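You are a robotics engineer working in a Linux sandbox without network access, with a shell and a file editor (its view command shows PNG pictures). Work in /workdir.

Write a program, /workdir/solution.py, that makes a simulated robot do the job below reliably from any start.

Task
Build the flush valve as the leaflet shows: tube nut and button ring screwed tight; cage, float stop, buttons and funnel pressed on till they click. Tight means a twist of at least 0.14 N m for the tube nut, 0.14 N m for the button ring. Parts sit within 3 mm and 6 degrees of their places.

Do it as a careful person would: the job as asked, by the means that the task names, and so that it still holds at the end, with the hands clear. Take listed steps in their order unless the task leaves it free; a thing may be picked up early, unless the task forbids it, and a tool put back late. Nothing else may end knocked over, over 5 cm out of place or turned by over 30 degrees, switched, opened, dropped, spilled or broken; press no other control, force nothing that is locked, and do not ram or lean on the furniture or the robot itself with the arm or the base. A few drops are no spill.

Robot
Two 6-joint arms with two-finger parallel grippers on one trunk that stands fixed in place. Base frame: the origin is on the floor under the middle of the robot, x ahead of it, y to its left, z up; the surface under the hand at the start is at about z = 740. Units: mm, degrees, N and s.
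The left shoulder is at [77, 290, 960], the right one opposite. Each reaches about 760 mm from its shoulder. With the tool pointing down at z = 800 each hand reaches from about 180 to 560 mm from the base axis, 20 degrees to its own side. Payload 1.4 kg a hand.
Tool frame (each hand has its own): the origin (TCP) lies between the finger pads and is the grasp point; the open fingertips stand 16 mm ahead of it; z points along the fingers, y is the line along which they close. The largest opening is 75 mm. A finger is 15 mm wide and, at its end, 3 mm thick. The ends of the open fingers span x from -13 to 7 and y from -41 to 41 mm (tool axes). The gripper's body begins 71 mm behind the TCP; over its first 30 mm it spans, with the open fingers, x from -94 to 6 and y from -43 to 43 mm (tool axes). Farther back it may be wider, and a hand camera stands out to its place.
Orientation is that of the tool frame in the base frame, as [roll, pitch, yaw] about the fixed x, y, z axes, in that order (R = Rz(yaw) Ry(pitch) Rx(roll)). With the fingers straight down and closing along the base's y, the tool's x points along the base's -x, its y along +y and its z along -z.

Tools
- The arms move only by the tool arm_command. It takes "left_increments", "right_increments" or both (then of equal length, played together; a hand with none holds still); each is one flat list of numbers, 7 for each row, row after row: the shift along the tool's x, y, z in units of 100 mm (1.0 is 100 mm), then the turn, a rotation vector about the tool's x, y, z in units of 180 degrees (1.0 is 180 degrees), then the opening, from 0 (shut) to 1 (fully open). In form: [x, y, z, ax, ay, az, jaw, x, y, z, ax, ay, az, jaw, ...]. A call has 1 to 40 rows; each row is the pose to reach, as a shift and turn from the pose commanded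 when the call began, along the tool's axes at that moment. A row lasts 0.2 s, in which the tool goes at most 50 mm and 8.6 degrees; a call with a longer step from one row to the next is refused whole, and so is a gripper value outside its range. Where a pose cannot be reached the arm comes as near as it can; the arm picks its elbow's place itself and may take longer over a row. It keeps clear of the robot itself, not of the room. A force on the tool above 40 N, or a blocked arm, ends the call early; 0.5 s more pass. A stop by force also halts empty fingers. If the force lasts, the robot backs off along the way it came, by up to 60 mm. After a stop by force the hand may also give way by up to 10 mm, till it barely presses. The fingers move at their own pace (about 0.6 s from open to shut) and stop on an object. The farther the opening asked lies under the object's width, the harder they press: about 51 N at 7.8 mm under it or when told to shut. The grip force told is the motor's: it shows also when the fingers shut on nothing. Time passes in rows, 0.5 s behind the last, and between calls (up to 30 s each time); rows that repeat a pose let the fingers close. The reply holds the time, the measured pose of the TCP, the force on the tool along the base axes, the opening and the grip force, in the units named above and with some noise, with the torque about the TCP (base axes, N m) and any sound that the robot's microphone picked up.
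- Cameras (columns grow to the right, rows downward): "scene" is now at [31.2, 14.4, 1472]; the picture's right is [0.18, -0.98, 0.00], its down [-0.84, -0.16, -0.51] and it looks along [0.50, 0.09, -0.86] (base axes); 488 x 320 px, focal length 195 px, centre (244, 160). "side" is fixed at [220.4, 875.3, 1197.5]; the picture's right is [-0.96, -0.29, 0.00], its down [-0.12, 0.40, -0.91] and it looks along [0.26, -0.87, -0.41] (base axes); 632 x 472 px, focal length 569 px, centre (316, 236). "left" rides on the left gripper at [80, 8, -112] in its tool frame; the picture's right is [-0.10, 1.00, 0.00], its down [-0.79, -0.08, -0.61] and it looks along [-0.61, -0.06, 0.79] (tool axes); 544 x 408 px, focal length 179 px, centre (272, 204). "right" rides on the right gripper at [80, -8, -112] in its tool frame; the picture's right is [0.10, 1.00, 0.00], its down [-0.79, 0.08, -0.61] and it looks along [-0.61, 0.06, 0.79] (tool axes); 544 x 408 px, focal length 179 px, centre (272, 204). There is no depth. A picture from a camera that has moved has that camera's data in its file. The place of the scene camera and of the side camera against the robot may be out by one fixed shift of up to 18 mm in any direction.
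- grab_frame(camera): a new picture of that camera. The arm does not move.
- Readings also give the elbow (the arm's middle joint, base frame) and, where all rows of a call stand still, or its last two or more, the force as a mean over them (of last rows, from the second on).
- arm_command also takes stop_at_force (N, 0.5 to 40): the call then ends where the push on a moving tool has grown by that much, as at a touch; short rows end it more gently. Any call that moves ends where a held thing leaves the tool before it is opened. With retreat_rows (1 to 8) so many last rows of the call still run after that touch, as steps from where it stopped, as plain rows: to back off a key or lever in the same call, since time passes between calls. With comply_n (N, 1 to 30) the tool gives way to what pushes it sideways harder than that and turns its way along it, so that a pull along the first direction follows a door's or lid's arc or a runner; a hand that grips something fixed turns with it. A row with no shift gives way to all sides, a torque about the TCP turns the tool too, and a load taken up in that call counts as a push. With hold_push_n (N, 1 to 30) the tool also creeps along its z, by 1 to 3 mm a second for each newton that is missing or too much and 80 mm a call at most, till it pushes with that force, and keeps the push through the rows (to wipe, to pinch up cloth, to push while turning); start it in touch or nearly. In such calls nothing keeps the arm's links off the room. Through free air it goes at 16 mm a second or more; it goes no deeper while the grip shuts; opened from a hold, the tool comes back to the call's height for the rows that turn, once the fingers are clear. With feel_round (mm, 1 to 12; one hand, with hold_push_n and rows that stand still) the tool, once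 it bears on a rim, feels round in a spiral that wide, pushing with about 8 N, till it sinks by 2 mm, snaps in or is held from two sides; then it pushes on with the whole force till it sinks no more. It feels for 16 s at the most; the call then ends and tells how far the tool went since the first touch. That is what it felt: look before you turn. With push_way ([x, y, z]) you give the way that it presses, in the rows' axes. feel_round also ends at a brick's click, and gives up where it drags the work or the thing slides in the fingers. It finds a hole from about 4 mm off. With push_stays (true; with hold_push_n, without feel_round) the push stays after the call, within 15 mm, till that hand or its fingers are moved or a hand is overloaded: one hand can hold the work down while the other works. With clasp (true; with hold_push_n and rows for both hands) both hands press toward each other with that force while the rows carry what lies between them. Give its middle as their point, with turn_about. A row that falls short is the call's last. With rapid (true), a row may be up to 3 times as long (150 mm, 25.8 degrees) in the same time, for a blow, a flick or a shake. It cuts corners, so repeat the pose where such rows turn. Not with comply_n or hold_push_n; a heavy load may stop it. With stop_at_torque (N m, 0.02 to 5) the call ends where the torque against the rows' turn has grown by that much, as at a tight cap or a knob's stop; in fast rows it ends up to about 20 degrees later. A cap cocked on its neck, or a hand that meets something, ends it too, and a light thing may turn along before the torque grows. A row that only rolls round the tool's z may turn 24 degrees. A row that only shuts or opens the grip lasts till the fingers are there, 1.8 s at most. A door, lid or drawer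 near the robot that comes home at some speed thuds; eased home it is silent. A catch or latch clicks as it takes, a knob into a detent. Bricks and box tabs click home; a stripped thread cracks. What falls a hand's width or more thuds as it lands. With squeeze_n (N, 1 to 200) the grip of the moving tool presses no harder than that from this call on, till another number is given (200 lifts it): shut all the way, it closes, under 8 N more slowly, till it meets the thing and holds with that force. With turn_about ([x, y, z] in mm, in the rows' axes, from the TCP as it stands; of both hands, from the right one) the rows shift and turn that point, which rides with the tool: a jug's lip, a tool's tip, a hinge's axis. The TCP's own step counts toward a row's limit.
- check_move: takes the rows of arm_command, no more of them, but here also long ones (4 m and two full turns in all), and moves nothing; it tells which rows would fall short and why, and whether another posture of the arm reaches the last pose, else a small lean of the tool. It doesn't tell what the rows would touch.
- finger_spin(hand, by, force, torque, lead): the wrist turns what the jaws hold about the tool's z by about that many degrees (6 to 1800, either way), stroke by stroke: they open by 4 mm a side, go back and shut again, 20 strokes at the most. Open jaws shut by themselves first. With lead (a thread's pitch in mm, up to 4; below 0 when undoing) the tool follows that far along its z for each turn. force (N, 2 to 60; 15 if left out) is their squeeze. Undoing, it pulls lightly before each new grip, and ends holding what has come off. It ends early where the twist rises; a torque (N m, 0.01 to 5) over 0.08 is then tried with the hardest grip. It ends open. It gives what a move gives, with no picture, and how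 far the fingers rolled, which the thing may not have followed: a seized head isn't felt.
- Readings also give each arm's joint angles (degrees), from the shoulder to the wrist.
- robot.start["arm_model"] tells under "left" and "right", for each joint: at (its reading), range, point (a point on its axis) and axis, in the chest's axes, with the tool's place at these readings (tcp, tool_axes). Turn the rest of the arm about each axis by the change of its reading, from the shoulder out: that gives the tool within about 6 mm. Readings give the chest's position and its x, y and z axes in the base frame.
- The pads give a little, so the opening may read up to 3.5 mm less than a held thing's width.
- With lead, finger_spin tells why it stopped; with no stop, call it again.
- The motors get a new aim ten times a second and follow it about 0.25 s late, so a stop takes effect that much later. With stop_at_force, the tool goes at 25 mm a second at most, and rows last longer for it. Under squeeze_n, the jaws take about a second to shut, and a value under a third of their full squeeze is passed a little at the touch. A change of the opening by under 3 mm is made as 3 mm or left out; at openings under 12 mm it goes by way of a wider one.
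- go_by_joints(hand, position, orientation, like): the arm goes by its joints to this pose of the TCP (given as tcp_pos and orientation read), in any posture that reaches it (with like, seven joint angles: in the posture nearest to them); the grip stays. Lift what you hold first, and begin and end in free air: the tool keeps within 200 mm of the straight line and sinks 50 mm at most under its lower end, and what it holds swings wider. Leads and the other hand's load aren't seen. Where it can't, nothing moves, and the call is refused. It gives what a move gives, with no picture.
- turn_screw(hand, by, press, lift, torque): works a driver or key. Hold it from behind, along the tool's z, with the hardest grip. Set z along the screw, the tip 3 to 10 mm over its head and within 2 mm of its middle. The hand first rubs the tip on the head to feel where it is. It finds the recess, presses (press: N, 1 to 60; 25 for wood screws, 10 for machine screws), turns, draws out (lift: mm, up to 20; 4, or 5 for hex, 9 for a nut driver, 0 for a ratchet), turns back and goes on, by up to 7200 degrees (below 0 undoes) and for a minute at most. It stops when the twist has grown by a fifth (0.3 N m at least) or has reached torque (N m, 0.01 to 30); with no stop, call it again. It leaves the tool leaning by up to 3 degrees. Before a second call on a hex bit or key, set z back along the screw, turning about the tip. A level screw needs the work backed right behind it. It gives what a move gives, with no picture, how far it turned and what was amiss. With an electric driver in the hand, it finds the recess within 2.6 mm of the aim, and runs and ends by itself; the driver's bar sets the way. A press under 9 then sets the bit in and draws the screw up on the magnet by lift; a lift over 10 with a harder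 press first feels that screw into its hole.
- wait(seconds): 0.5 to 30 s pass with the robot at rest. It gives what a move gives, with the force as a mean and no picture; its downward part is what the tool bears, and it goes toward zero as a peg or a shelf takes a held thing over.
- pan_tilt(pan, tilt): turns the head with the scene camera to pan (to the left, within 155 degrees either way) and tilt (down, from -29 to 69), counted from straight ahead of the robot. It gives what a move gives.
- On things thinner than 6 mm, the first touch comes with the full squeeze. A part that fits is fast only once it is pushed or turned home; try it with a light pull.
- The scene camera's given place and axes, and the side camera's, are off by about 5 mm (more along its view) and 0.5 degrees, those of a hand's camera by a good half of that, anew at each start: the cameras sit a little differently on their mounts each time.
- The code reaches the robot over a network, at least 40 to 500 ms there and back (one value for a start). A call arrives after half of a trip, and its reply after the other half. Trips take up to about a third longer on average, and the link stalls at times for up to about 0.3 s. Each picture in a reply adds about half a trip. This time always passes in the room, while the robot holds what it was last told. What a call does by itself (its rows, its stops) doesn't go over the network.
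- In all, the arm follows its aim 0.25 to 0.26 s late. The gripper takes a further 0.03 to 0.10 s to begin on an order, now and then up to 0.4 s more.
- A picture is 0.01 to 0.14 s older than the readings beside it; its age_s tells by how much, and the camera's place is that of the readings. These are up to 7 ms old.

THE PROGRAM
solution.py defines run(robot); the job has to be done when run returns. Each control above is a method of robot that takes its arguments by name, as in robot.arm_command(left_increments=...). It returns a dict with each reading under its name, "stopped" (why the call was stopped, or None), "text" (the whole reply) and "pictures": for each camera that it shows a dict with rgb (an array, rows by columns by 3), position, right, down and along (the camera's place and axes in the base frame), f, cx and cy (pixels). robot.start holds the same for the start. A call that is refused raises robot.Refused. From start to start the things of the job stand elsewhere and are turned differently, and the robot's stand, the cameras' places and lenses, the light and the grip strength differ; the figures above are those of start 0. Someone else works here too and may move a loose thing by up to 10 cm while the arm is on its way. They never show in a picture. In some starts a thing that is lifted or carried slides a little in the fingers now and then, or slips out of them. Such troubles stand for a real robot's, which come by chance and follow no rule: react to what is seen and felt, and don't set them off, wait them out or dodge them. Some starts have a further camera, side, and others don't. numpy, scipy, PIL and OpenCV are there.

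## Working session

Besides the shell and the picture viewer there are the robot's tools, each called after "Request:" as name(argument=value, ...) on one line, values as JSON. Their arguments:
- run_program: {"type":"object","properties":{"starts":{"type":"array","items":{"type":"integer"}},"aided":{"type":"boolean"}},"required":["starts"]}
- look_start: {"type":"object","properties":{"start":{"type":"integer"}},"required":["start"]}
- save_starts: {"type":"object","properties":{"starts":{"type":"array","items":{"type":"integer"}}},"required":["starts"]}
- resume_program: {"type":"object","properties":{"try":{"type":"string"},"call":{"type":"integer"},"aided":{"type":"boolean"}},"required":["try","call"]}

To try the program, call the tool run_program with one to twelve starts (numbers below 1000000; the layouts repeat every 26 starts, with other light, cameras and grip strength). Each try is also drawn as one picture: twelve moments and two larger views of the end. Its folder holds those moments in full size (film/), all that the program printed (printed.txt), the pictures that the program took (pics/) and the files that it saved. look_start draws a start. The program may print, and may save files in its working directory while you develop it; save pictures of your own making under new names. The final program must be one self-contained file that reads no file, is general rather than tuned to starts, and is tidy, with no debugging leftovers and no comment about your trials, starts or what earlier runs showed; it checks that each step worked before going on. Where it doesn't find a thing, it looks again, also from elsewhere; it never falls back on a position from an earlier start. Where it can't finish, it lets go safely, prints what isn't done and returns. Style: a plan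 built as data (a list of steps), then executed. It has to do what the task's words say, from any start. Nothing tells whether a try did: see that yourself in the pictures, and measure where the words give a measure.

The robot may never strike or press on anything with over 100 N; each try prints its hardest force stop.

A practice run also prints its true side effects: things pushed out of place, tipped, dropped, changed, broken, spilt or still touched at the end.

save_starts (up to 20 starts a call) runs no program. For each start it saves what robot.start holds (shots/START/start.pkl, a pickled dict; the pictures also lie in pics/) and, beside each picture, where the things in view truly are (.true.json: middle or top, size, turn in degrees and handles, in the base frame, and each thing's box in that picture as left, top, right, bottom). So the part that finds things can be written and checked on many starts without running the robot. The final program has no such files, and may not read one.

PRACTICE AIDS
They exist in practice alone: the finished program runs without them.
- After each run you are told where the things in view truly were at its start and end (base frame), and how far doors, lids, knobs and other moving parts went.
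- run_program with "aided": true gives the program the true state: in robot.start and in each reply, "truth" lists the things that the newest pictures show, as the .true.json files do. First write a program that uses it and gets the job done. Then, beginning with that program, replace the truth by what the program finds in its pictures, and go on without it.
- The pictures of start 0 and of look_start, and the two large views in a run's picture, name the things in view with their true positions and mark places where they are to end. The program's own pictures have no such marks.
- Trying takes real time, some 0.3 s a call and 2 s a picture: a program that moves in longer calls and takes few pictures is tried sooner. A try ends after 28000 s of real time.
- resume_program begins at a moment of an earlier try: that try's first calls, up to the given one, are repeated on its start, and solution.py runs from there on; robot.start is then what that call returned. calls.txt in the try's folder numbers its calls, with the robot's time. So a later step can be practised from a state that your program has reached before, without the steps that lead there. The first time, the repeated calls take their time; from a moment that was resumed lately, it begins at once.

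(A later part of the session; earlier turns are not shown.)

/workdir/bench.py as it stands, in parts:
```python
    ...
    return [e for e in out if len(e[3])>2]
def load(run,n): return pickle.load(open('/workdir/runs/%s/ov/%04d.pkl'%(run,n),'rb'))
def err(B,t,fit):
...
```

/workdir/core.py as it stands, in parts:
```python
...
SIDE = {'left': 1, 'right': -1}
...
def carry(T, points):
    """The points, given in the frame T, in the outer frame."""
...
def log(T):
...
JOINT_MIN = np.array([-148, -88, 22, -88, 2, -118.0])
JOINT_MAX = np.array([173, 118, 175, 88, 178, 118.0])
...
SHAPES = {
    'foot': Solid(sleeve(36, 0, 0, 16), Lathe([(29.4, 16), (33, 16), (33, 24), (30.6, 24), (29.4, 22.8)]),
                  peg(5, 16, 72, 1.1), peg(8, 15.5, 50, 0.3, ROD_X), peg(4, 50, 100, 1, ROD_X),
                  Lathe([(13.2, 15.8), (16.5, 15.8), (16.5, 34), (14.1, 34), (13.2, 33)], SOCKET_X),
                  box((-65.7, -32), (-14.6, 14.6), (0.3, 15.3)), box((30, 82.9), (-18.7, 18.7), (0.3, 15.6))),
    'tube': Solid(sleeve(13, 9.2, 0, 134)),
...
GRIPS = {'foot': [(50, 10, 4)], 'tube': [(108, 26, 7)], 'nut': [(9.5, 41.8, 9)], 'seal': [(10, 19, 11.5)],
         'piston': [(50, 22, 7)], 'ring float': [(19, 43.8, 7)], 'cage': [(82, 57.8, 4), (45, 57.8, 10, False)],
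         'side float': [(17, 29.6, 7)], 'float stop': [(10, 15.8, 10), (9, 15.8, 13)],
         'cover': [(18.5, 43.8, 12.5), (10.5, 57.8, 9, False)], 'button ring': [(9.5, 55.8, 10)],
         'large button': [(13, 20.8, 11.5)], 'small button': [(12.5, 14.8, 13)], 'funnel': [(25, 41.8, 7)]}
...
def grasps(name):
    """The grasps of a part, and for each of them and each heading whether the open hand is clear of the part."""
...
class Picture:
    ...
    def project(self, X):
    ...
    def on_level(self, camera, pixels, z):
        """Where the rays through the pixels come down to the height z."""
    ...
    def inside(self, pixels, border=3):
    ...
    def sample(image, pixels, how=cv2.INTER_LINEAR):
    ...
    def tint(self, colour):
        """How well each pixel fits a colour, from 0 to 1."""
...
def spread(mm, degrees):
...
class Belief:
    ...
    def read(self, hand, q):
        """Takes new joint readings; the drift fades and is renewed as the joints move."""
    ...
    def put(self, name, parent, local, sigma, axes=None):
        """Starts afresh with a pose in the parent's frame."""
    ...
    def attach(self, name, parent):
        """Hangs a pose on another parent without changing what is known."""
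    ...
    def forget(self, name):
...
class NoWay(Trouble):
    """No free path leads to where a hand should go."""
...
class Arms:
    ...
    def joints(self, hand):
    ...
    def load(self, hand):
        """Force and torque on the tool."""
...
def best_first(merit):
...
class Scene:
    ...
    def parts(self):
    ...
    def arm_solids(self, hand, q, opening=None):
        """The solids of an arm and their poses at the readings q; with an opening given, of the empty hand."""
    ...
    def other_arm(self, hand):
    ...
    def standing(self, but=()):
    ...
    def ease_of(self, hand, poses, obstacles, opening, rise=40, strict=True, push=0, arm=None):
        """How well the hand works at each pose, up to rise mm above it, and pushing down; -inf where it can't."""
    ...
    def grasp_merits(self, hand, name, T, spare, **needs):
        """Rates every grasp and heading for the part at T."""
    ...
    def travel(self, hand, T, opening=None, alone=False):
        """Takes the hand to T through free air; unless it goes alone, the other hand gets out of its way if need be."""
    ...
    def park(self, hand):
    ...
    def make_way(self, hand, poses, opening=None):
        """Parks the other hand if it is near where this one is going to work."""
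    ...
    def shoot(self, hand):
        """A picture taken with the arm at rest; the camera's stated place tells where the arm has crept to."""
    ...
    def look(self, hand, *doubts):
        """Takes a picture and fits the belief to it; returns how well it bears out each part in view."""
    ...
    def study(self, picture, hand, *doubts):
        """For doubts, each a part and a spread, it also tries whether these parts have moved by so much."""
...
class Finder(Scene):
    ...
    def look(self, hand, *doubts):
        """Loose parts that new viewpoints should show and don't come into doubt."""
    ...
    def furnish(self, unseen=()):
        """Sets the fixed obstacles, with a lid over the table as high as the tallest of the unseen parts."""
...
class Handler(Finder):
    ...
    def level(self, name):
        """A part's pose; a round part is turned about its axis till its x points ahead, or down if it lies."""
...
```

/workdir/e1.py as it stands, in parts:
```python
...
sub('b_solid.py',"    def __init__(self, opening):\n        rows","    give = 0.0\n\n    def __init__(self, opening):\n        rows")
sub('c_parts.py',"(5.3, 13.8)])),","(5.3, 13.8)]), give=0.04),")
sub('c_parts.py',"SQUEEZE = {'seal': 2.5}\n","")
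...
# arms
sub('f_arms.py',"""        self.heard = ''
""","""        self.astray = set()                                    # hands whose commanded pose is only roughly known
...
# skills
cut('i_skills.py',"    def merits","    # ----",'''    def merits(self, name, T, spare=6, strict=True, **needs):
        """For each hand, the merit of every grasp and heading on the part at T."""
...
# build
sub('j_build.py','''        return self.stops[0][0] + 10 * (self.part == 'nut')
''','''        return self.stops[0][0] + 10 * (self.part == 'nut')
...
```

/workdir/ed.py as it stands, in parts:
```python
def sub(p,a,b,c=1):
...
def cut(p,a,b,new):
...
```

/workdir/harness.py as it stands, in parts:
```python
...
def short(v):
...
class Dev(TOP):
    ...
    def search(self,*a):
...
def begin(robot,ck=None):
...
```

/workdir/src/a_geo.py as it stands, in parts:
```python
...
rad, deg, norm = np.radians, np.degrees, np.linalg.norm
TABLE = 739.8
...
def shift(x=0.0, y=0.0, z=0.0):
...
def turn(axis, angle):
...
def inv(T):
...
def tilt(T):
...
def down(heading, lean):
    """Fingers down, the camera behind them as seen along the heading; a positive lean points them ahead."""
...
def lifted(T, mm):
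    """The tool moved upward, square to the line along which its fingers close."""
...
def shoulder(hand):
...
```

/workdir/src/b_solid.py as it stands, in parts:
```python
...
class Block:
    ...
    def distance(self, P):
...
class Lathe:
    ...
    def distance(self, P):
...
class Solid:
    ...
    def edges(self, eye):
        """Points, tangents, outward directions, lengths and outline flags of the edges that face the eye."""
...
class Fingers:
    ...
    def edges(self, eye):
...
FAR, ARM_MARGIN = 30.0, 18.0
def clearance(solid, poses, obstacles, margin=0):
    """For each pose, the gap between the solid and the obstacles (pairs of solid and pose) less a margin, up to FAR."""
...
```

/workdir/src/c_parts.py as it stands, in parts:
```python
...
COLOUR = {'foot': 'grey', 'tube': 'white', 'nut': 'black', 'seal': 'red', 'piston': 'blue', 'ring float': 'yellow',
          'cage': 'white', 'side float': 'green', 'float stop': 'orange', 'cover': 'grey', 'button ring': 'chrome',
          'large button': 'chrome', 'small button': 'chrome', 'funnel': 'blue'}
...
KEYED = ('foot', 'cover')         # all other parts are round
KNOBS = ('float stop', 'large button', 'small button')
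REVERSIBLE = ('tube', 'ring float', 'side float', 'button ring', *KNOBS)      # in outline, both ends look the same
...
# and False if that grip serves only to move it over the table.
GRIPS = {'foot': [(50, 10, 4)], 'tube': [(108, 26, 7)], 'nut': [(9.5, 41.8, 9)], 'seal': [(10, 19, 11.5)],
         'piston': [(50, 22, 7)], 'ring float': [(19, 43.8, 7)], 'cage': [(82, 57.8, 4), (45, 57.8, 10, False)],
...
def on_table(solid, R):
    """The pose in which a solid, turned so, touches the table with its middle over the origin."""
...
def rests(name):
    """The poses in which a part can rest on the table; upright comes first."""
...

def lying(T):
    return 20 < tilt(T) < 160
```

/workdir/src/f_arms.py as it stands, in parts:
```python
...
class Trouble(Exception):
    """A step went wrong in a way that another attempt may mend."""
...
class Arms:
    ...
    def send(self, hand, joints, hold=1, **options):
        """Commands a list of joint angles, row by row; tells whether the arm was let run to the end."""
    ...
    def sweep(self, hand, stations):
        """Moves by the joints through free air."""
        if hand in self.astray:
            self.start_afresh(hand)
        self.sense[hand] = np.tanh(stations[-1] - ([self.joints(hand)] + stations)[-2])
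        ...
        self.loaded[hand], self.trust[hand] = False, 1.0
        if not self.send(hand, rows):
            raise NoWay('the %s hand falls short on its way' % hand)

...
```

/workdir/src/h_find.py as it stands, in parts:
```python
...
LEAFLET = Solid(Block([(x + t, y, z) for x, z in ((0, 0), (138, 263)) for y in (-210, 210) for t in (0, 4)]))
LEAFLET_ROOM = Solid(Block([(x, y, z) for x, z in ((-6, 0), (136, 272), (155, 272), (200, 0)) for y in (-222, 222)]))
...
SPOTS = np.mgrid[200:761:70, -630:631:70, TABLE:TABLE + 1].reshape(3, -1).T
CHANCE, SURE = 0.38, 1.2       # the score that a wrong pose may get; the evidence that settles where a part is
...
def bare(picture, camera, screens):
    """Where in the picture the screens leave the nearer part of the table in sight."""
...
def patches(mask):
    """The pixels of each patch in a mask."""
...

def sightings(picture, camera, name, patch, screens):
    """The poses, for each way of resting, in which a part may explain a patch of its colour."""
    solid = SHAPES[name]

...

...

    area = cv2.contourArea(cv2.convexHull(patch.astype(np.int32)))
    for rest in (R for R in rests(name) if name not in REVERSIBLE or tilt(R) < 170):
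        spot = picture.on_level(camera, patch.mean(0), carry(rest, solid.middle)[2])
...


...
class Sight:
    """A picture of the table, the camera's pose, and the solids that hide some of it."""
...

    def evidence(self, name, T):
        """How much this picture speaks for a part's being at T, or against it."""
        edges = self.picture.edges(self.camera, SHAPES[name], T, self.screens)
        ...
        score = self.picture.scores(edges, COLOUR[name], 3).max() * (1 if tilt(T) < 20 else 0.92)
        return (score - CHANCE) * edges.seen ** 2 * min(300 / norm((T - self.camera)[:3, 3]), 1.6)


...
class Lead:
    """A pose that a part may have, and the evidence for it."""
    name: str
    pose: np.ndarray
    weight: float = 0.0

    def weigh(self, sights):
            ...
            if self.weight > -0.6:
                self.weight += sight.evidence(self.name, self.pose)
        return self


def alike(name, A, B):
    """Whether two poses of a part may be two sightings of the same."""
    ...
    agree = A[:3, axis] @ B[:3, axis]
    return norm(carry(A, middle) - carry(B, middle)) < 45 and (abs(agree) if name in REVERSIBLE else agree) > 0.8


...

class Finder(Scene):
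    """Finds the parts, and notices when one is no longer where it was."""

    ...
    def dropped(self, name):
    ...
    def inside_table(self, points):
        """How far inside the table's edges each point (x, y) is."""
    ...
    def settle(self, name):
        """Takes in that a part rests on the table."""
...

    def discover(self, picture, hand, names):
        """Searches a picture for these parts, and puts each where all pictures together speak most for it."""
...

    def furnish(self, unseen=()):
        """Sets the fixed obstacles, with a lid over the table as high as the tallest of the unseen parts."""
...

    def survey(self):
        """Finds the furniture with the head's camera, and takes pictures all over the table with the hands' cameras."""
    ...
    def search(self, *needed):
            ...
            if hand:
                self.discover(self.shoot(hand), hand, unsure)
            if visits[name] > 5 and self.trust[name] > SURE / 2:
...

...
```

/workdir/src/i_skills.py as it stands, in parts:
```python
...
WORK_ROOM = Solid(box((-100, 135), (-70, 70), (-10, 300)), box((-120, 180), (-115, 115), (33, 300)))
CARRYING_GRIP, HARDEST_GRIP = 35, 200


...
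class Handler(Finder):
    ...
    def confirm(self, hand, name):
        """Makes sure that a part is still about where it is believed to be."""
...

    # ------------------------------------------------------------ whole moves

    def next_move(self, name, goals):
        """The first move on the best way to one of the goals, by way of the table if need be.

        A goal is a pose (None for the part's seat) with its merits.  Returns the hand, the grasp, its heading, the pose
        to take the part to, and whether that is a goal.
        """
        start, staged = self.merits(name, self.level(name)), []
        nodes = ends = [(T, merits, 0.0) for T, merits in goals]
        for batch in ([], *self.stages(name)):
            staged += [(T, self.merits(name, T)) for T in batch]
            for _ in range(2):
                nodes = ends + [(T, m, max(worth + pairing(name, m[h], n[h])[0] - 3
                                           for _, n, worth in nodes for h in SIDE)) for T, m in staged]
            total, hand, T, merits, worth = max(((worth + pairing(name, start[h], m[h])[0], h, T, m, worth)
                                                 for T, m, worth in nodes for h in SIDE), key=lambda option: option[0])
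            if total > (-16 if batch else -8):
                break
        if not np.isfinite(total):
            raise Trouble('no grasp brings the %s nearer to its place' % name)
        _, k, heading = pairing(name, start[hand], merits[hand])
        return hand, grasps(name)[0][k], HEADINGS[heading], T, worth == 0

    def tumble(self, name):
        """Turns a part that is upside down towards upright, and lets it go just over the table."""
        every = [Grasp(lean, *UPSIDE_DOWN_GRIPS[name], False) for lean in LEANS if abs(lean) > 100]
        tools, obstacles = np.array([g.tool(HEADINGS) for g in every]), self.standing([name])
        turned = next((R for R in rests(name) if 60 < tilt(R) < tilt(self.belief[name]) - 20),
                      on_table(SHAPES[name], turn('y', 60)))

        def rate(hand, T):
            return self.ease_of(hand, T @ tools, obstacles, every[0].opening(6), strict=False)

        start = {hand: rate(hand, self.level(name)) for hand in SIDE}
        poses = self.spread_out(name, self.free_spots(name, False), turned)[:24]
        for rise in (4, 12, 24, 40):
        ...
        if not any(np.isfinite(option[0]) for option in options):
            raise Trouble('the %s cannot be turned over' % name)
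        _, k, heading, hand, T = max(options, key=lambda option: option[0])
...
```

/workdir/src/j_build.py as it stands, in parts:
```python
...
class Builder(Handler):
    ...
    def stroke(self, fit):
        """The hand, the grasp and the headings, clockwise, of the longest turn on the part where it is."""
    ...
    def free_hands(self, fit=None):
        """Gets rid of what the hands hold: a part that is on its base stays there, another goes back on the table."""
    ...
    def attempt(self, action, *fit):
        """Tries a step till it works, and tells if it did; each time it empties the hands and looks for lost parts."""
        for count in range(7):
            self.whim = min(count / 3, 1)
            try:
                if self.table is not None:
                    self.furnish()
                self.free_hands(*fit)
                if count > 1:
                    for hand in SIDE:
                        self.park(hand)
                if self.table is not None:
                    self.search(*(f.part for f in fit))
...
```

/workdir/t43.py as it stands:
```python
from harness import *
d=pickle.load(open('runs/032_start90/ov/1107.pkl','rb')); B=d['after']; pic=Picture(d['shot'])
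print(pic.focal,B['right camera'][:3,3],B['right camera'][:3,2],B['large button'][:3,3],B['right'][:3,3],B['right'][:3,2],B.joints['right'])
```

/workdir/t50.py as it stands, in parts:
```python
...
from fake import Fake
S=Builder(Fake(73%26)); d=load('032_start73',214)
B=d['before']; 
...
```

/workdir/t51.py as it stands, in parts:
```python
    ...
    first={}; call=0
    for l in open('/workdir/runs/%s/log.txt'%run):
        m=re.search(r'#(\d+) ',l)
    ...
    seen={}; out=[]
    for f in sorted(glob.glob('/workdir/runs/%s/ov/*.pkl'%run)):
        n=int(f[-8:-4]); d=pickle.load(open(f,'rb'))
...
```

```bash
cd /workdir && python3 - <<'E'
from harness import *
import re
print(JOINT_MIN,JOINT_MAX)
for run in ('037_start116','037_start117','030_start68','032_start73','032_start90','029_start57'):
    L=open('runs/%s/log.txt'%run).read().split('\n')
    ns_=sorted(int(os.path.basename(f)[:4]) for f in glob.glob('runs/%s/ov/*.pkl'%run))
    for i,l in enumerate(L):
        if 'was blocked' in l and '#' in l:
            n=int(re.search(r'#(\d+)',l)[1]); h='left' if ' arm l ' in l else 'right'
            print(run,re.sub(r' +',' ',l)[:135]); print('   ',L[i-1][:80])
            for k in range(i+1,i+7):
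                if '#' in L[k] or 'travel' in L[k]: print('      ',re.sub(r' +',' ',L[k])[:110])
            a=[m for m in ns_ if m<n]; b=[m for m in ns_ if m>n]
            if a and b:
              for m in (a[-1],b[0]):
                print('     joints at',m,pickle.load(open('runs/%s/ov/%04d.pkl'%(run,m),'rb'))['after'].joints[h].round())
E
```

```text
[-148.  -88.   22.  -88.    2. -118.] [173. 118. 175.  88. 178. 118.]
037_start116 1261.5 #762 arm r rows 14 241.3 -474.6 965.5 F 0 0 -1 M 0.02 -0.02 -0.01 jaw 26.7 0.0 stopped in row 7 (right hand): the arm was blocke
    1259.2 > travel right T(363,-519,857;yaw 75 tilt 166)
       1261.5 > travel right T(200,-450,1000;yaw 160 tilt 180)
       1263.4 #763 arm r rows 6 186.9 -454.7 1000.4 F 1 -0 0 M -0.06 0.01 -0.02 jaw 26.7 0.1 
     joints at 758 [ 57.  15. 115.  40. 101.  59.]
     joints at 766 [-46.  -9. 108.  79.  90. -23.]
037_start116 1545.4 #942 arm r rows 17 235.6 -490.3 986.3 F 0 -1 -0 M 0.01 0.04 -0.01 jaw 26.7 0.0 stopped in row 7 (right hand): the arm was blocke
    1543.2 > travel right T(507,-437,857;yaw -90 tilt 166)
       1545.4 > travel left T(200,450,1000;yaw -160 tilt 180)
       1549.8 #943 arm l rows 18 222.2 433.7 998.8 F 4 3 2 M -0.06 -0.03 -0.10 jaw 30.0 0.1 
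     joints at 940 [ 28.   8. 124.  39. 102.  63.]
     joints at 947 [-51. -10. 109.  79.  89. -26.]
037_start116 1749.8 #1057 arm r rows 10 191.7 -474.1 981.0 F -0 0 0 M 0.01 0.01 0.02 jaw 26.7 0.1 stopped in row 4 (right hand): the arm was blocked
    1747.9 > travel right T(391,-494,857;yaw 105 tilt 166)
       1749.8 > travel right T(478,-358,857;yaw 150 tilt 166)
     joints at 1055 [-52. -11. 110.  80.  90. -26.]
     joints at 1059 [-13.  26.  99.  39.  94.  22.]
037_start117 1060.9 #653 arm r rows 27 246.7 -539.4 970.0 F -0 1 -1 M 0.02 0.02 -0.02 jaw 23.9 0.0 stopped in row 19 (right hand): the arm was block
    1054.3 > travel right T(116,-518,800;yaw 45 tilt 179)
       1060.9 > travel left T(200,450,1000;yaw -160 tilt 180)
       1063.4 #654 arm l rows 9 203.1 446.5 1000.5 F 0 -2 -2 M -0.01 -0.06 0.00 jaw 26.8 0.1 
     joints at 652 [ 35.  57.  46.  72. 104.  63.]
     joints at 657 [-42.  -6. 106.  80.  92. -22.]
037_start117 1183.1 #728 arm r rows 10 509.6 -506.0 836.4 F 0 -1 -0 M 0.01 -0.01 0.01 jaw 23.9 0.1 stopped in row 10 (right hand): the arm was block
    1179.5 > travel right T(505,-522,838;yaw 75 tilt 179)
       1183.1 > travel left T(200,450,1000;yaw -160 tilt 180)
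       1187.6 #729 arm l rows 19 210.1 448.8 1002.3 F 2 -0 2 M 0.00 -0.02 -0.03 jaw 26.8 0.1 
     joints at 727 [-2. 57. 59. 65. 66. 87.]
     joints at 733 [-42.  -6. 105.  81.  92. -22.]
030_start68 2147.2 #1470 arm r rows 4 336.0 128.8 919.7 F 1 3 34 M 0.03 -0.02 0.00 jaw 40.4 53.2 stopped in row 4 (right hand): the arm was blocked
    2145.8     #1469 arm r rows 4  332.9 123.9 906.7 F -3 -2 27 M -0.03 0.02 0.03 ja
       2148.9 #1471 arm r rows 5 336.1 128.6 919.4 F 0 1 3 M 0.05 -0.04 0.00 jaw 40.4 53.0 
       2150.2 #1472 arm r rows 3 336.2 128.4 919.4 F 1 1 3 M 0.00 -0.02 0.00 jaw 40.4 52.8 
       2151.3 #1473 arm r rows 1 {'squeeze_n': 200} 335.4 126.4 917.1 F 0 0 2 M 0.02 -0.03 -0.04 jaw 50.4 0.1 
       2152.8 #1474 arm r rows 4 334.6 122.3 929.7 F -1 -2 -0 M 0.04 -0.01 0.02 jaw 50.4 0.0 
     joints at 1463 [57. 49. 49. 63. 91. -0.]
     joints at 1477 [57. 52. 41. 70. 90. -1.]
032_start73 1465.2 #1051 arm r rows 4 332.7 70.4 911.1 F 3 2 34 M 0.12 0.00 0.03 jaw 13.4 53.2 stopped in row 4 (right hand): the arm was blocked; 
    1463.7     #1050 arm r rows 4  332.5 63.1 888.7 F 2 2 30 M 0.17 0.47 0.06 jaw 13
       1466.8 #1052 arm r rows 5 333.9 67.0 901.7 F -4 -2 2 M 0.09 0.03 -0.02 jaw 13.4 53.5 
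       1468.0 #1053 arm r rows 3 333.7 64.8 895.5 F -4 -1 3 M 0.04 -0.01 -0.02 jaw 13.4 53.5 
       1469.0 #1054 arm r rows 1 {'squeeze_n': 200} 333.9 64.7 895.3 F -2 -1 3 M 0.00 -0.01 0.01 jaw 23.5 0.1 
       1470.5 #1055 arm r rows 4 334.0 61.8 903.1 F -0 -1 -1 M 0.07 0.01 0.03 jaw 23.5 0.1 
     joints at 1044 [35. 37. 90. 45. 49. 94.]
     joints at 1057 [35. 38. 86. 52. 51. 93.]
032_start90 1849.0 #1131 arm l rows 4 289.8 -24.3 897.6 F -1 -1 39 M -0.12 0.07 -0.04 jaw 19.8 57.1 stopped in row 4 (left hand): the arm was block
    1847.4     #1130 arm l rows 4  297.4 -15.5 884.6 F -0 -0 36 M 0.01 -0.14 0.08 ja
       1850.9 #1132 arm l rows 5 290.2 -24.1 897.4 F 1 -1 5 M -0.12 0.11 0.04 jaw 19.8 57.3 
       1852.5 #1133 arm l rows 3 290.2 -24.1 897.4 F 1 -1 4 M -0.11 0.11 0.00 jaw 19.8 57.4 
       1854.1 #1134 arm l rows 1 {'squeeze_n': 200} 295.9 -20.0 892.2 F 0 0 2 M -0.02 0.08 -0.02 jaw 28.8 0.1 
       1855.8 #1135 arm l rows 4 299.4 -14.9 905.2 F 1 0 -2 M -0.10 0.02 -0.01 jaw 28.8 0.0 
     joints at 1123 [42. 33. 85. 66. 76. 89.]
     joints at 1138 [42. 33. 82. 71. 79. 90.]
029_start57 1628.2 #945 arm l rows 4 358.3 -120.5 896.1 F -0 -1 30 M -0.11 0.04 -0.01 jaw 13.7 56.1 stopped in row 4 (left hand): the arm was block
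    1626.0     #944 arm l rows 4  360.2 -115.4 884.0 F 0 -2 27 M 0.34 0.17 -0.03 jaw
       1630.0 #946 arm l rows 5 359.4 -119.0 893.6 F -3 2 2 M -0.01 0.04 0.00 jaw 13.7 56.1 
       1631.5 #947 arm l rows 3 359.8 -118.7 893.3 F -0 -0 2 M -0.04 0.07 0.01 jaw 13.7 56.3 
       1632.8 #948 arm l rows 1 {'squeeze_n': 200} 361.2 -118.3 892.5 F -1 -0 3 M 0.06 0.06 -0.02 jaw 23.7 0.0 
       1634.4 #949 arm l rows 4 361.5 -114.8 902.0 F -1 0 -1 M -0.07 -0.04 0.00 jaw 23.7 0.2 
     joints at 939 [39. 52. 64. 58. 50. 98.]
     joints at 952 [39. 52. 62. 63. 53. 99.]
```

```bash
cd /workdir
cat > t54.py <<'E'
"""t54.py RUN ck name: grasp options in a checkpoint"""
from harness import *
run,ck,name=sys.argv[1:4]
class R: Refused=KeyError; start=None
S=begin(R(),'runs/%s/ck_%s.pkl'%(run,ck)); B=S.belief; S.furnish()
T=S.level(name); print(name,carry(T,SHAPES[name].middle).round(),'axis',T[:3,2].round(2),'leaflet',short(S.leaflet))
labels=['wall','leaflet']+[n for n in S.parts() if n!=name]
print({l:round(float(clearance(SHAPES[name],T[None],[o])[0]),1) for l,o in zip(labels,S.standing([name])) if clearance(SHAPES[name],T[None],[o])[0]<40})
base=GRIPS[name][0]
for h in (108,67,26):
  for depth in (7,12):
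    GRIPS[name]=[(h,base[1],depth)]; grasps.cache_clear()
    for spare in (6,3):
        print(h,depth,spare,{hand:round(float(S.grasp_merits(hand,name,T,spare,strict=False).max()),1) for hand in SIDE},end=' | ')
    print()
E
python3 t54.py 037_start113 tube tube; python3 t54.py 037_start115 tube tube; sed -n '/^def clearance/,/^def gripper/p' src/b_solid.py; sed -n '/^def gripper/,$p' src/b_solid.py
```

```text
def clearance(solid, poses, obstacles, margin=0):
    """For each pose, the gap between the solid and the obstacles (pairs of solid and pose) less a margin, up to FAR."""
    groups, centres, radii = solid.clusters
    gaps, centres = np.full(len(poses), FAR + margin), carry(poses, centres)
    for obstacle, T in obstacles:
        k, g = np.nonzero(norm(centres - carry(T, obstacle.middle), axis=2) - radii < obstacle.radius + FAR + margin)
        if len(k):
            near = obstacle.distance(carry(inv(T), centres[k, g])) - radii[g] < gaps[k]
            k, g, M = k[near], g[near], inv(T) @ poses
            for i in range(0, len(k), 2000):
                a, b = k[i:i + 2000], g[i:i + 2000]
                np.minimum.at(gaps, a, obstacle.distance(carry(M[a], groups[b])).min(1))
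    return gaps - margin


def headroom(solid, poses):
    """How far the solid's lowest point is above the table."""
    lowest = poses[..., 2, 3] + (poses[..., 2, :3] @ solid.extremes.T).min(-1)
    return lowest - TABLE
def gripper(hand, opening):
    """The fingertips, the rest of the gripper, and the camera on its stalk."""
    y, half = 8 * SIDE[hand], opening / 2 + 23
    return (Solid(*finger_blocks(opening, FINGER[0])),
            Solid(*finger_blocks(opening, FINGER[1]), box((-92, 8), (-half, half), (-60, -45)),
                  box((-94, 8), (-46, 46), (-86, -58)), sleeve(30, 0, -190, -86, -44)),
            Solid(box((-20, 75), (-10, 10), (-128, -112)), box((70, 99), (y - 13, y + 13), (-135, -105))))


MITTEN = Solid(Block([(x, s * (37.5 + thick), z) for x, z, thick in FINGER[0] + FINGER[1] for s in (-1, 1)]))
ARM_LINKS = ((3, Solid(box((-34, 34), (-38, 38), (-75, 32)), box((0, 90), (-33, 33), (-108, -38)))),
             (2, Solid(Block([(x, y, z + h) for x, z in ((0, 60), (275, 60)) for y in (-38, 38) for h in (-38, 36)]))),
             (1, Solid(box((-46, 46), (-52, 52), (-40, 315)))))
TRUNK = Solid(box((-300, 165), (-390, 390), (700, 895)), box((-80, 40), (-50, 50), (895, 1500)),
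              *(box((5, 115), (y - 55, y + 55), (895, 1000)) for y in (-300, 300)))
FAR, ARM_MARGIN = 30.0, 18.0


def clearance(solid, poses, obstacles, margin=0):
    """For each pose, the gap between the solid and the obstacles (pairs of solid and pose) less a margin, up to FAR."""
    groups, centres, radii = solid.clusters
    gaps, centres = np.full(len(poses), FAR + margin), carry(poses, centres)
    for obstacle, T in obstacles:
        k, g = np.nonzero(norm(centres - carry(T, obstacle.middle), axis=2) - radii < obstacle.radius + FAR + margin)
        if len(k):
            near = obstacle.distance(carry(inv(T), centres[k, g])) - radii[g] < gaps[k]
            k, g, M = k[near], g[near], inv(T) @ poses
            for i in range(0, len(k), 2000):
                a, b = k[i:i + 2000], g[i:i + 2000]
                np.minimum.at(gaps, a, obstacle.distance(carry(M[a], groups[b])).min(1))
    return gaps - margin


def headroom(solid, poses):
    """How far the solid's lowest point is above the table."""
    lowest = poses[..., 2, 3] + (poses[..., 2, :3] @ solid.extremes.T).min(-1)
    return lowest - TABLETraceback (most recent call last):
  File "/workdir/t54.py", line 5, in <module>
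    S=begin(R(),'runs/%s/ck_%s.pkl'%(run,ck)); B=S.belief; S.furnish()
  File "/workdir/harness.py", line 94, in begin
    d,a,n=pickle.load(open(ck,'rb')); R=Logged(robot,n); LOG[1]=R; S=Dev.__new__(Dev); vars(S).update(d); S.robot=R; S.arms=Arms.__new__(Arms); vars(S.arms).update(a); S.arms.robot=R; return S
          ~~~~~~~~~~~^^^^^^^^^^^^^^^
AttributeError: Can't get attribute 'Refused' on <module '__main__' from '/workdir/t54.py'>
Traceback (most recent call last):
  File "/workdir/t54.py", line 5, in <module>
    S=begin(R(),'runs/%s/ck_%s.pkl'%(run,ck)); B=S.belief; S.furnish()
  File "/workdir/harness.py", line 94, in begin
    d,a,n=pickle.load(open(ck,'rb')); R=Logged(robot,n); LOG[1]=R; S=Dev.__new__(Dev); vars(S).update(d); S.robot=R; S.arms=Arms.__new__(Arms); vars(S.arms).update(a); S.arms.robot=R; return S
          ~~~~~~~~~~~^^^^^^^^^^^^^^^
AttributeError: Can't get attribute 'Refused' on <module '__main__' from '/workdir/t54.py'>
```

```bash
cd /workdir && sed -i 's/^class R: Refused=KeyError; start=None/class Refused(Exception): pass\nclass R: Refused=Refused; start=None/' t54.py && python3 t54.py 037_start113 tube tube; python3 t54.py 037_start115 tube tube; grep -n "FINGER =" -A6 src/b_solid.py; grep -n "^def lifted" -A4 src/*.py;  grep -n "^def down" -A4 src/*.py
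```

```text
tube [ 707. -260.  753.] axis [0.11 0.99 0.  ] leaflet T(712,-209,740;yaw -6 tilt 0)
{'wall': 30.0, 'leaflet': -12.0, 'foot': 30.0, 'nut': 30.0, 'seal': 30.0, 'piston': 30.0, 'ring float': 30.0, 'cage': 30.0, 'side float': 30.0, 'float stop': 30.0, 'cover': 30.0, 'button ring': 30.0, 'large button': 30.0, 'small button': 30.0, 'funnel': 30.0}
108 7 6 {'left': -inf, 'right': -inf} | 108 7 3 {'left': -inf, 'right': -inf} | 
108 12 6 {'left': -inf, 'right': -inf} | 108 12 3 {'left': -inf, 'right': -inf} | 
67 7 6 {'left': -inf, 'right': -inf} | 67 7 3 {'left': -inf, 'right': -inf} | 
67 12 6 {'left': -inf, 'right': -inf} | 67 12 3 {'left': -inf, 'right': -inf} | 
26 7 6 {'left': -inf, 'right': -inf} | 26 7 3 {'left': -inf, 'right': -inf} | 
26 12 6 {'left': -inf, 'right': -inf} | 26 12 3 {'left': -inf, 'right': -inf} | 
tube [609. 189. 752.] axis [-0.11 -0.99 -0.01] leaflet T(623,164,740;yaw -7 tilt 0)
{'wall': 30.0, 'leaflet': 2.0, 'foot': 30.0, 'nut': 30.0, 'seal': 30.0, 'piston': 30.0, 'ring float': 30.0, 'cage': 30.0, 'side float': 30.0, 'float stop': 30.0, 'cover': 30.0, 'button ring': 30.0, 'large button': 30.0, 'small button': 30.0, 'funnel': 30.0}
108 7 6 {'left': -inf, 'right': -inf} | 108 7 3 {'left': -inf, 'right': -inf} | 
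108 12 6 {'left': -inf, 'right': -inf} | 108 12 3 {'left': -inf, 'right': -inf} | 
67 7 6 {'left': -inf, 'right': -inf} | 67 7 3 {'left': -inf, 'right': -inf} | 
67 12 6 {'left': -inf, 'right': -inf} | 67 12 3 {'left': -inf, 'right': -inf} | 
26 7 6 {'left': -inf, 'right': -inf} | 26 7 3 {'left': -inf, 'right': -inf} | 
26 12 6 {'left': -inf, 'right': -inf} | 26 12 3 {'left': -5.5, 'right': -inf} | 
190:FINGER = (((7.3, 16, 2.4), (-2, 16, 2.4), (-13, 6, 4.3), (-30, -12.8, 7.8), (7, -12.8, 7.8)),
191-          ((7, -12.8, 7.8), (-30, -12.8, 7.8), (-66, -47, 22), (7, -47, 22)))
192-
193-
194-class Fingers:
195-    """The outline of both fingers as the hand's own camera sees it; it tells how the camera sits on its mount."""
196-    LINE = np.array([(-43.95, 1.98, -30), (-15.04, 0.07, 2.39), (-0.78, 0.08, 16), (7.42, 1.77, 16),
src/a_geo.py:100:def lifted(T, mm):
src/a_geo.py-101-    """The tool moved upward, square to the line along which its fingers close."""
src/a_geo.py-102-    up = unit([0, 0, 1] - T[..., 2:3, 1] * T[..., :3, 1])
src/a_geo.py-103-    return shift(*np.moveaxis(mm * up, -1, 0)) @ T
src/a_geo.py-104-
src/a_geo.py:95:def down(heading, lean):
src/a_geo.py-96-    """Fingers down, the camera behind them as seen along the heading; a positive lean points them ahead."""
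src/a_geo.py-97-    return turn('z', heading) @ turn('y', 180 - np.asarray(lean, float))
src/a_geo.py-98-
src/a_geo.py-99-
```

```bash
cd /workdir && cp -r src src_bak13
python3 - <<'E'
from ed import *
sub('c_parts.py','''def lying(T):
    return 20 < tilt(T) < 160''','''def props(name):
    """The poses in which a round part may lean on something, or lie on top of it."""
    return [shift(z=rise) @ on_table(SHAPES[name], turn('y', slant))
            for slant in np.arange(0, 181, 22.5) for rise in (0, 8, 16) if name not in KEYED]


def resting(name, T):
    """Whether a part at T rests on the table alone."""
    return any(abs(tilt(T) - tilt(R)) < 8 and abs(carry(T - R, SHAPES[name].middle)[2]) < 4 for R in rests(name))


def lying(T):
    return 20 < tilt(T) < 160''')
sub('h_find.py','''def sightings(picture, camera, name, patch, screens):
    """The poses, for each way of resting, in which a part may explain a patch of its colour."""''','''def sightings(picture, camera, name, patch, screens, ways):
    """The poses, for each of these ways of resting, in which a part may explain a patch of its colour."""''')
sub('h_find.py',"(R for R in rests(name) if name not in REVERSIBLE","(R for R in ways if name not in REVERSIBLE")
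sub('h_find.py','''    def evidence(self, name, T):
        """How much this picture speaks for a part's being at T, or against it."""''','''    def evidence(self, name, T, chance):
        """How much this picture speaks for a part's being at T, or against it."""''')
sub('h_find.py',"return (score - CHANCE) * edges.seen","return (score - chance) * edges.seen")
sub('h_find.py','''    """A pose that a part may have, and the evidence for it."""
    name: str
    pose: np.ndarray
    weight: float = 0.0
''','''    """A pose that a part may have, the score that it has to beat, and the evidence for it."""
    name: str
    pose: np.ndarray
    chance: float
    weight: float = 0.0
''')
sub('h_find.py',"sight.evidence(self.name, self.pose)","sight.evidence(self.name, self.pose, self.chance)")
cut('h_find.py','''    return norm(carry(A, middle) - carry(B, middle)) < 45''','''class Finder''','''    return (norm(carry(A, middle) - carry(B, middle)) < 45 and (abs(agree) if name in REVERSIBLE else agree) > 0.8
            and resting(name, A) == resting(name, B))


def overlap(name, T, other, S):
    """Whether two parts at these poses are in each other's place; a propped one's pose is only roughly known."""
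    gap = clearance(SHAPES[name], T[None], [(SHAPES[other], S)])[0]
    if gap < FAR and resting(name, T) and resting(other, S):
        return gap < 0 or norm(carry(T, SHAPES[name].middle)[:2] - carry(S, SHAPES[other].middle)[:2]) < 25
    return gap < -5


''')
cut('h_find.py','''    def discover(self, picture, hand, names):''','''    def furnish(''','''    def lead(self, name, T):
        """A lead, or None if the part can't be at T.

        It has to fit better where it is propped up, and by the leaflet, whose edges look like a part's.
        """
        to_leaflet = clearance(SHAPES[name], T[None], [(LEAFLET_ROOM, self.leaflet)])[0]
        propped = not resting(name, T)
        if to_leaflet < -8 or propped and clearance(SHAPES[name], T[None], self.standing([name])[1:])[0] > 8:
            return None
        return Lead(name, T, CHANCE + 0.12 * (to_leaflet < 10) + 0.05 * propped)

    def choose(self, placed):
        """The best lead of each part, beside the parts already placed; of two in one place the larger part has the edge.

        A rival for the part or for its place lessens the trust in it.
        """
        chosen = {}
        for lead in sorted(self.leads, key=lambda lead: -lead.weight * SHAPES[lead.name].radius ** 0.35):
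            name, T = lead.name, lead.pose
            if lead.weight < 0.1 or name in chosen and alike(name, T, placed[name]):
                continue
            rivals = {other for other, S in placed.items() if other != name and overlap(name, T, other, S)}
            if not rivals and name not in chosen:
                chosen[name], placed[name], self.trust[name] = lead, T, lead.weight
            elif not rivals or name not in chosen:
                for other in (rivals or {name}) & chosen.keys():
                    self.trust[other] = min(self.trust[other], max(4 * (chosen[other].weight - lead.weight), 0.01))
        return chosen

    def discover(self, picture, hand, names, elusive=()):
        """Searches a picture for these parts, and puts each where all pictures together speak most for it.

        The elusive ones are also tried in poses in which they lean on something.
        """
        belief = self.belief
        self.study(picture, hand)
        camera = belief[hand + ' camera']
        placed = {name: belief[name] for name in self.parts() if name not in names}
        sight = Sight(picture, camera, self.arm_solids(hand, self.arms.joints(hand))[:2] + self.other_arm(hand)
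                      + [(LEAFLET, self.leaflet)] + [(SHAPES[name], T) for name, T in placed.items()])
        free, X = bare(picture, camera, sight.screens), carry(inv(camera), SPOTS)
        pixels = picture.project(X)
        self.covered += (picture.inside(pixels, 15) * picture.sample(np.float32(free), pixels)
                         * (250 / norm(X, axis=1)) ** 2)
        self.album = [sight] + self.album[:15]
        new = [self.lead(name, belief[name]) for name in names if name in belief]
        for name in names:
            for patch in patches((picture.tint(COLOUR[name]) > 0.5) & free):
                spot = picture.on_level(camera, patch.mean(0), TABLE + 10)
                if self.inside_table(spot[:2]) > -25:
                    propped = name in elusive and len(patch) > 60 and any(
                        solid.distance(carry(inv(T), spot)) < SHAPES[name].radius + 20
                        for solid, T in self.standing([name])[1:])
                    new += [self.lead(name, T) for T in sightings(picture, camera, name, patch, sight.screens,
                                                                  rests(name) + props(name) * propped)]
        self.leads = ([lead.weigh([sight]) for lead in self.leads if lead.name in names and lead.weight > 0]
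                      + [lead.weigh(self.album) for lead in new if lead])
        chosen = self.choose(placed)
        for name in names:
            if name in belief and name in chosen and not alike(name, belief[name], placed[name]):
                belief.forget(name)
            if name in chosen and name not in belief:
                belief.put(name, hand + ' camera', inv(camera) @ placed[name], spread(10, 6))
                belief.attach(name, None)
                if resting(name, placed[name]):
                    self.settle(name)
                self.unproven |= {name} & set(KNOBS) if lying(placed[name]) else set()
            self.trust[name] *= name in chosen
        self.study(picture, hand)

''')
sub('h_find.py',"self.discover(self.shoot(hand), hand, unsure)","self.discover(self.shoot(hand), hand, unsure, [name for name in needed if visits[name] > 4])")
E
grep -n "def carry" -A3 src/a_geo.py; grep -n "def distance" -A8 src/b_solid.py | head -50; cat ed.py
```

```text
57:def carry(T, points):
58-    """The points, given in the frame T, in the outer frame."""
59-    points = np.asarray(points, float)
60-    origin = T[..., :3, 3] if points.ndim == 1 or T.ndim == 2 else T[..., None, :3, 3]
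14:    def distance(self, P):
15-        return (P @ self.planes[:, :3].T + self.planes[:, 3]).max(-1)
16-
17-    def hides(self, P, D):
18-        a, b = P @ self.planes[:, :3].T + self.planes[:, 3], D @ self.planes[:, :3].T
19-        t = -a / np.where(abs(b) < 1e-9, 1e-9, b)
20-        return np.where(b <= -1e-9, t, 0).max(1).clip(0) < np.where(b > -1e-9, t, 1).min(1).clip(None, 1)
21-
22-    def creases(self):
--
57:    def distance(self, P):
58-        r, z = np.hypot(P[..., 0] - self.at[0], P[..., 1] - self.at[1]), P[..., 2]
59-        bore, nearest = self.profile[:, 0].min() or -99, np.inf
60-        for radius, low, high in self.bands:
61-            a, b = np.maximum(r - radius, bore - r), np.maximum(z - high, low - z)
62-            nearest = np.minimum(nearest, np.hypot(a.clip(0), b.clip(0)) + np.maximum(a, b).clip(None, 0))
63-        return nearest
64-
65-    def hides(self, P, D):
--
150:    def distance(self, P):
151-        return np.min([p.distance(P) for p in self.pieces], axis=0)
152-
153-    def hides(self, P, eye):
154-        D = eye - P
155-        t = np.clip(((self.middle - P) * D).sum(1) / (D * D).sum(1), 0, 1)
156-        hidden = norm(P + t[:, None] * D - self.middle, axis=1) < self.radius
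157-        if hidden.any():
158-            P, D = P[hidden], D[hidden]
def sub(p,a,b,c=1):
    p='/workdir/src/'+p; s=open(p).read(); assert s.count(a)>=1,(p,a); open(p,'w').write(s.replace(a,b) if c==0 else s.replace(a,b,c))
def cut(p,a,b,new):
    p='/workdir/src/'+p; s=open(p).read(); i=s.index(a); j=s.index(b,i) if b else len(s); open(p,'w').write(s[:i]+new+s[j:])
```

```bash
cd /workdir && python3 - <<'E'
from ed import *
sub('h_find.py','''    def lead(self, name, T):''','''    def neighbours(self, name):
        """What a part may lean on."""
        return [(LEAFLET_ROOM, self.leaflet)] + self.standing([name])[len(self.fixtures):]

    def lead(self, name, T):''')
sub('h_find.py',"T[None], self.standing([name])[1:])[0] > 8","T[None], self.neighbours(name))[0] > 8")
sub('h_find.py',"for solid, T in self.standing([name])[1:])","for solid, T in self.neighbours(name))")
sub('h_find.py','''"""The best lead of each part, beside the parts already placed; of two in one place the larger part has the edge.''','''"""The best lead of each part, beside those already placed; of two in one place the larger part has the edge.''')
sub('f_arms.py','''        if not self.send(hand, rows):
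            raise NoWay('the %s hand falls short on its way' % hand)''','''        if not self.send(hand, rows, may_stop=True):
            raise NoWay(self.reply['stopped'] or 'the %s hand falls short on its way' % hand)''')
sub('i_skills.py','''    # ------------------------------------------------------------ whole moves
''','''    # ------------------------------------------------------------ whole moves

    def strokes(self, name):
        """The straight pushes that bring a part into the open: their merit, the hand, and its first and last poses."""
        T, solid, others = self.belief[name], SHAPES[name], self.standing([name])
        middle, top = carry(T, solid.middle), carry(T, solid.extremes)[:, 2].max()
        heading, lean = np.mgrid[-180:180:30, -15:46:20].reshape(2, -1)
        for way in turn('z', np.arange(0, 360, 15))[:, :3, 0]:
            track = shift(*np.outer(way, [0, 5, 15, 30, 50])) @ T
            gaps, end = clearance(solid, track, others), middle + 50 * way
            if (np.diff(gaps) < -1.5).any() or self.inside_table(end[:2]) < solid.radius + 20:
                continue
            for z, short in product((min(middle[2], TABLE + 12), min(top - 5, TABLE + 30)), (4, 9)):
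                line = np.r_[middle[:2], z] + np.outer(np.arange(-120, 1), way)
                for tip in line[solid.distance(carry(inv(T), line)) < short][:1]:
                    first = shift(*tip) @ down(heading, lean) @ shift(-2.5, 0, -16)
                    for hand in SIDE:
                        merit = np.min([self.ease_of(hand, shift(*mm * way) @ first, near, SHUT, strict=False)
                                        for mm, near in ((0, self.standing()), (25, others), (55, others))], axis=0)
                        for k in best_first(merit)[:1]:
                            worth = merit[k] + (gaps[-1] - abs(norm((end - shoulder(hand))[:2]) - 360) / 4) / 2
                            yield worth, hand, first[k], shift(*55 * way) @ first[k]

    def no_grasp(self, name):
        """Ends an attempt for want of a grasp; as a last resort the shut fingertips push the part into the open."""
        strokes = list(self.strokes(name)) if self.whim == 1 else []
        if strokes:
            _, hand, first, last = max(strokes, key=lambda stroke: stroke[0])
            self.make_way(hand, [first, last], SHUT)
            self.travel(hand, lifted(first, 40), SHUT)
            self.confirm(hand, name)
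            for T, mm in ((first, 10), (last, 5), (lifted(last, 40), 15)):
                self.arms.line(hand, T, mm=mm, touch=T is last)
            self.dropped(name)
        raise Trouble('no grasp brings the %s nearer to its place' % name)
''')
sub('i_skills.py','''        if not np.isfinite(total):
            raise Trouble('no grasp brings the %s nearer to its place' % name)''','''        if not np.isfinite(total):
            self.no_grasp(name)''')
sub('i_skills.py','''            raise Trouble('the %s cannot be turned over' % name)''','''            self.no_grasp(name)''')
sub('i_skills.py','''CARRYING_GRIP, HARDEST_GRIP = 35, 200
''','''CARRYING_GRIP, HARDEST_GRIP = 35, 200       # N
SHUT = 1        # mm of opening
''')
sub('j_build.py','''        for count in range(7):
            self.whim = min(count / 3, 1)
            try:
                if self.table is not None:
                    self.furnish()
                self.free_hands(*fit)
                if count > 1:
                    for hand in SIDE:
                        self.park(hand)
''','''        for count in range(10):
            self.whim = min(count / 3, 1)
            try:
                if self.table is not None:
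                    self.furnish()
                self.free_hands(*fit)
                if count > 1:
                    for hand in SIDE:
                        self.park(hand)
                if count == 5:
                    self.survey()
''')
sub('c_parts.py',"'tube': [(108, 26, 7)], ","'tube': [(108, 26, 7), (40, 26, 10, False)],\n         ")
E
sed -n 1,25p src/a_geo.py; grep -n "^GRIPS" -A7 src/c_parts.py
```

```text
"""Builds the flush valve with two soft arms.

The hand cameras follow the edges of the parts.  One Kalman filter holds the poses of all parts and
the errors of both arms, so every picture also calibrates the arm that took it.  Grips, viewpoints and
paths are chosen by a search against a collision model.  PLAN lists the steps; run() executes them.
Units: mm, degrees (radians inside the filter), N.  Poses are 4 x 4 matrices.
"""
from contextlib import suppress
from copy import copy
from dataclasses import dataclass
from functools import cached_property, lru_cache
from itertools import islice

import cv2
import numpy as np
from scipy.spatial import ConvexHull
from scipy.spatial.transform import Rotation

cv2.setNumThreads(1)
rad, deg, norm = np.radians, np.degrees, np.linalg.norm
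TABLE = 739.8
SIDE = {'left': 1, 'right': -1}
OTHER = {'left': 'right', 'right': 'left'}


50:GRIPS = {'foot': [(50, 10, 4)], 'tube': [(108, 26, 7), (40, 26, 10, False)],
51-         'nut': [(9.5, 41.8, 9)], 'seal': [(10, 19, 11.5)],
52-         'piston': [(50, 22, 7)], 'ring float': [(19, 43.8, 7)], 'cage': [(82, 57.8, 4), (45, 57.8, 10, False)],
53-         'side float': [(17, 29.6, 7)], 'float stop': [(10, 15.8, 10), (9, 15.8, 13)],
54-         'cover': [(18.5, 43.8, 12.5), (10.5, 57.8, 9, False)], 'button ring': [(9.5, 55.8, 10)],
55-         'large button': [(13, 20.8, 11.5)], 'small button': [(12.5, 14.8, 13)], 'funnel': [(25, 41.8, 7)]}
56-UPSIDE_DOWN_GRIPS = {'nut': (5.5, 41.8, 9), 'seal': (1.9, 47.8, 9), 'piston': (2, 44, 7), 'float stop': (7, 15.8, 10),
57-                     'large button': (7, 20.8, 10), 'small button': (7, 14.8, 10), 'funnel': (7, 32.8, 9)}
```

```bash
cd /workdir && python3 - <<'E'
from ed import *
sub('a_geo.py','from itertools import islice','from itertools import islice, product')
cut('c_parts.py',"GRIPS = {'foot'","UPSIDE_DOWN_GRIPS",'''GRIPS = {'foot': [(50, 10, 4)], 'tube': [(108, 26, 7), (40, 26, 10, False)], 'nut': [(9.5, 41.8, 9)],
         'seal': [(10, 19, 11.5)], 'piston': [(50, 22, 7)], 'ring float': [(19, 43.8, 7)],
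         'cage': [(82, 57.8, 4), (45, 57.8, 10, False)], 'side float': [(17, 29.6, 7)],
         'float stop': [(10, 15.8, 10), (9, 15.8, 13)], 'cover': [(18.5, 43.8, 12.5), (10.5, 57.8, 9, False)],
         'button ring': [(9.5, 55.8, 10)], 'large button': [(13, 20.8, 11.5)], 'small button': [(12.5, 14.8, 13)],
         'funnel': [(25, 41.8, 7)]}
''')
cut('i_skills.py','''        strokes = list(self.strokes(name)) if''','''            self.dropped(name)
        raise Trouble('no grasp''','''        strokes, before = list(self.strokes(name)) if self.whim == 1 else [], self.belief[name]
        if strokes:
            _, hand, first, last = max(strokes, key=lambda stroke: stroke[0])
            self.make_way(hand, [first, last], SHUT)
            self.travel(hand, lifted(first, 40), SHUT)
            self.look(hand)
            amend = shift(*carry(self.belief[name] - before, SHAPES[name].middle)[:2])
            for T, mm in ((first, 10), (last, 5), (lifted(last, 40), 15)):
                self.arms.line(hand, amend @ T, mm=mm, touch=T is last)
''')
E
python3 -c "import dv" && cat > t55.py <<'E'
"""t55.py RUN ck name: strokes in a checkpoint"""
from harness import *
run,ck,name=sys.argv[1:4]
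class Refused(Exception): pass
class R: Refused=Refused; start=None
S=begin(R(),'runs/%s/ck_%s.pkl'%(run,ck)); B=S.belief; S.furnish()
if len(sys.argv)>4: B.local[name]=shift(float(sys.argv[4]))@B.local[name]
t=time.process_time(); L=sorted(S.strokes(name),key=lambda s:-s[0]); print(len(L),time.process_time()-t,carry(B[name],SHAPES[name].middle).round())
for w,h,a,b in L[:5]: print(round(w,1),h,short(a),carry(a,[2.5,0,16]).round(),(b-a)[:3,3].round())
E
python3 t55.py 037_start115 tube tube;  python3 t55.py 037_start115 tube tube 7
cat > t56.sh <<'E'
#!/bin/bash
# offline survey benchmark over all saved tours
ls runs/*/tour.pkl | cut -d/ -f2 | xargs -P 2 -I{} sh -c 'python3 t19.py {} 2>&1 | grep -v ^rss' > $1
E
chmod +x t56.sh; (timeout 3400 ./t56.sh b_new.txt &) ; sleep 240; cat b_new.txt | cut -c1-220
```

```text
15 1.9155611600000002 [609. 189. 752.]
-8.7 left T(619,195,774;yaw 180 tilt 135) [629. 195. 761.] [-53. -14.   0.]
-8.9 left T(618,184,774;yaw 180 tilt 135) [628. 184. 761.] [-53.  14.   0.]
-9.0 left T(619,189,774;yaw 180 tilt 135) [629. 189. 761.] [-55.   0.   0.]
-10.0 left T(617,172,774;yaw 180 tilt 135) [626. 172. 761.] [-39.  39.   0.]
-10.6 left T(621,202,774;yaw 180 tilt 135) [630. 202. 761.] [-48. -28.   0.]
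4 1.596963789 [616. 189. 752.]
-26.9 left T(606,113,774;yaw 180 tilt 135) [616. 113. 761.] [ 0. 55.  0.]
-27.5 left T(607,114,774;yaw -150 tilt 135) [616. 118. 761.] [ 0. 55.  0.]
-27.9 left T(631,271,774;yaw 120 tilt 135) [635. 263. 761.] [-14. -53.   0.]
-28.2 left T(629,266,774;yaw 120 tilt 135) [634. 258. 761.] [-14. -53.   0.]
023_start14 cpu 78 unsure [('funnel', 0.9)] WRONG [] missing [] yaw -0.2 err 0.5 leaflet 
023_start19 cpu 98 unsure [('button ring', 1.1), ('large button', 0.6)] WRONG [] missing [] yaw -0.7 err 0.4 leaflet 
023_start22 cpu 69 unsure [('nut', 1.1), ('cage', 1.0)] WRONG [('small button', 0, 176)] missing [] yaw 0.2 err 0.5 leaflet 
023_start25 cpu 75 unsure [('foot', 1.1)] WRONG [('button ring', 9, 0)] missing [] yaw 0.6 err 1.1 leaflet 
023_start7 cpu 74 unsure [('tube', 0.6), ('seal', 0.6), ('small button', 1.1)] WRONG [] missing [] yaw 0.2 err 0.6 leaflet 
```

```bash
cd /workdir && sleep 570; wc -l b_new.txt
```

```text
21 b_new.txt
```

```bash
cd /workdir && sleep 570; wc -l b_new.txt
```

```text
35 b_new.txt
```

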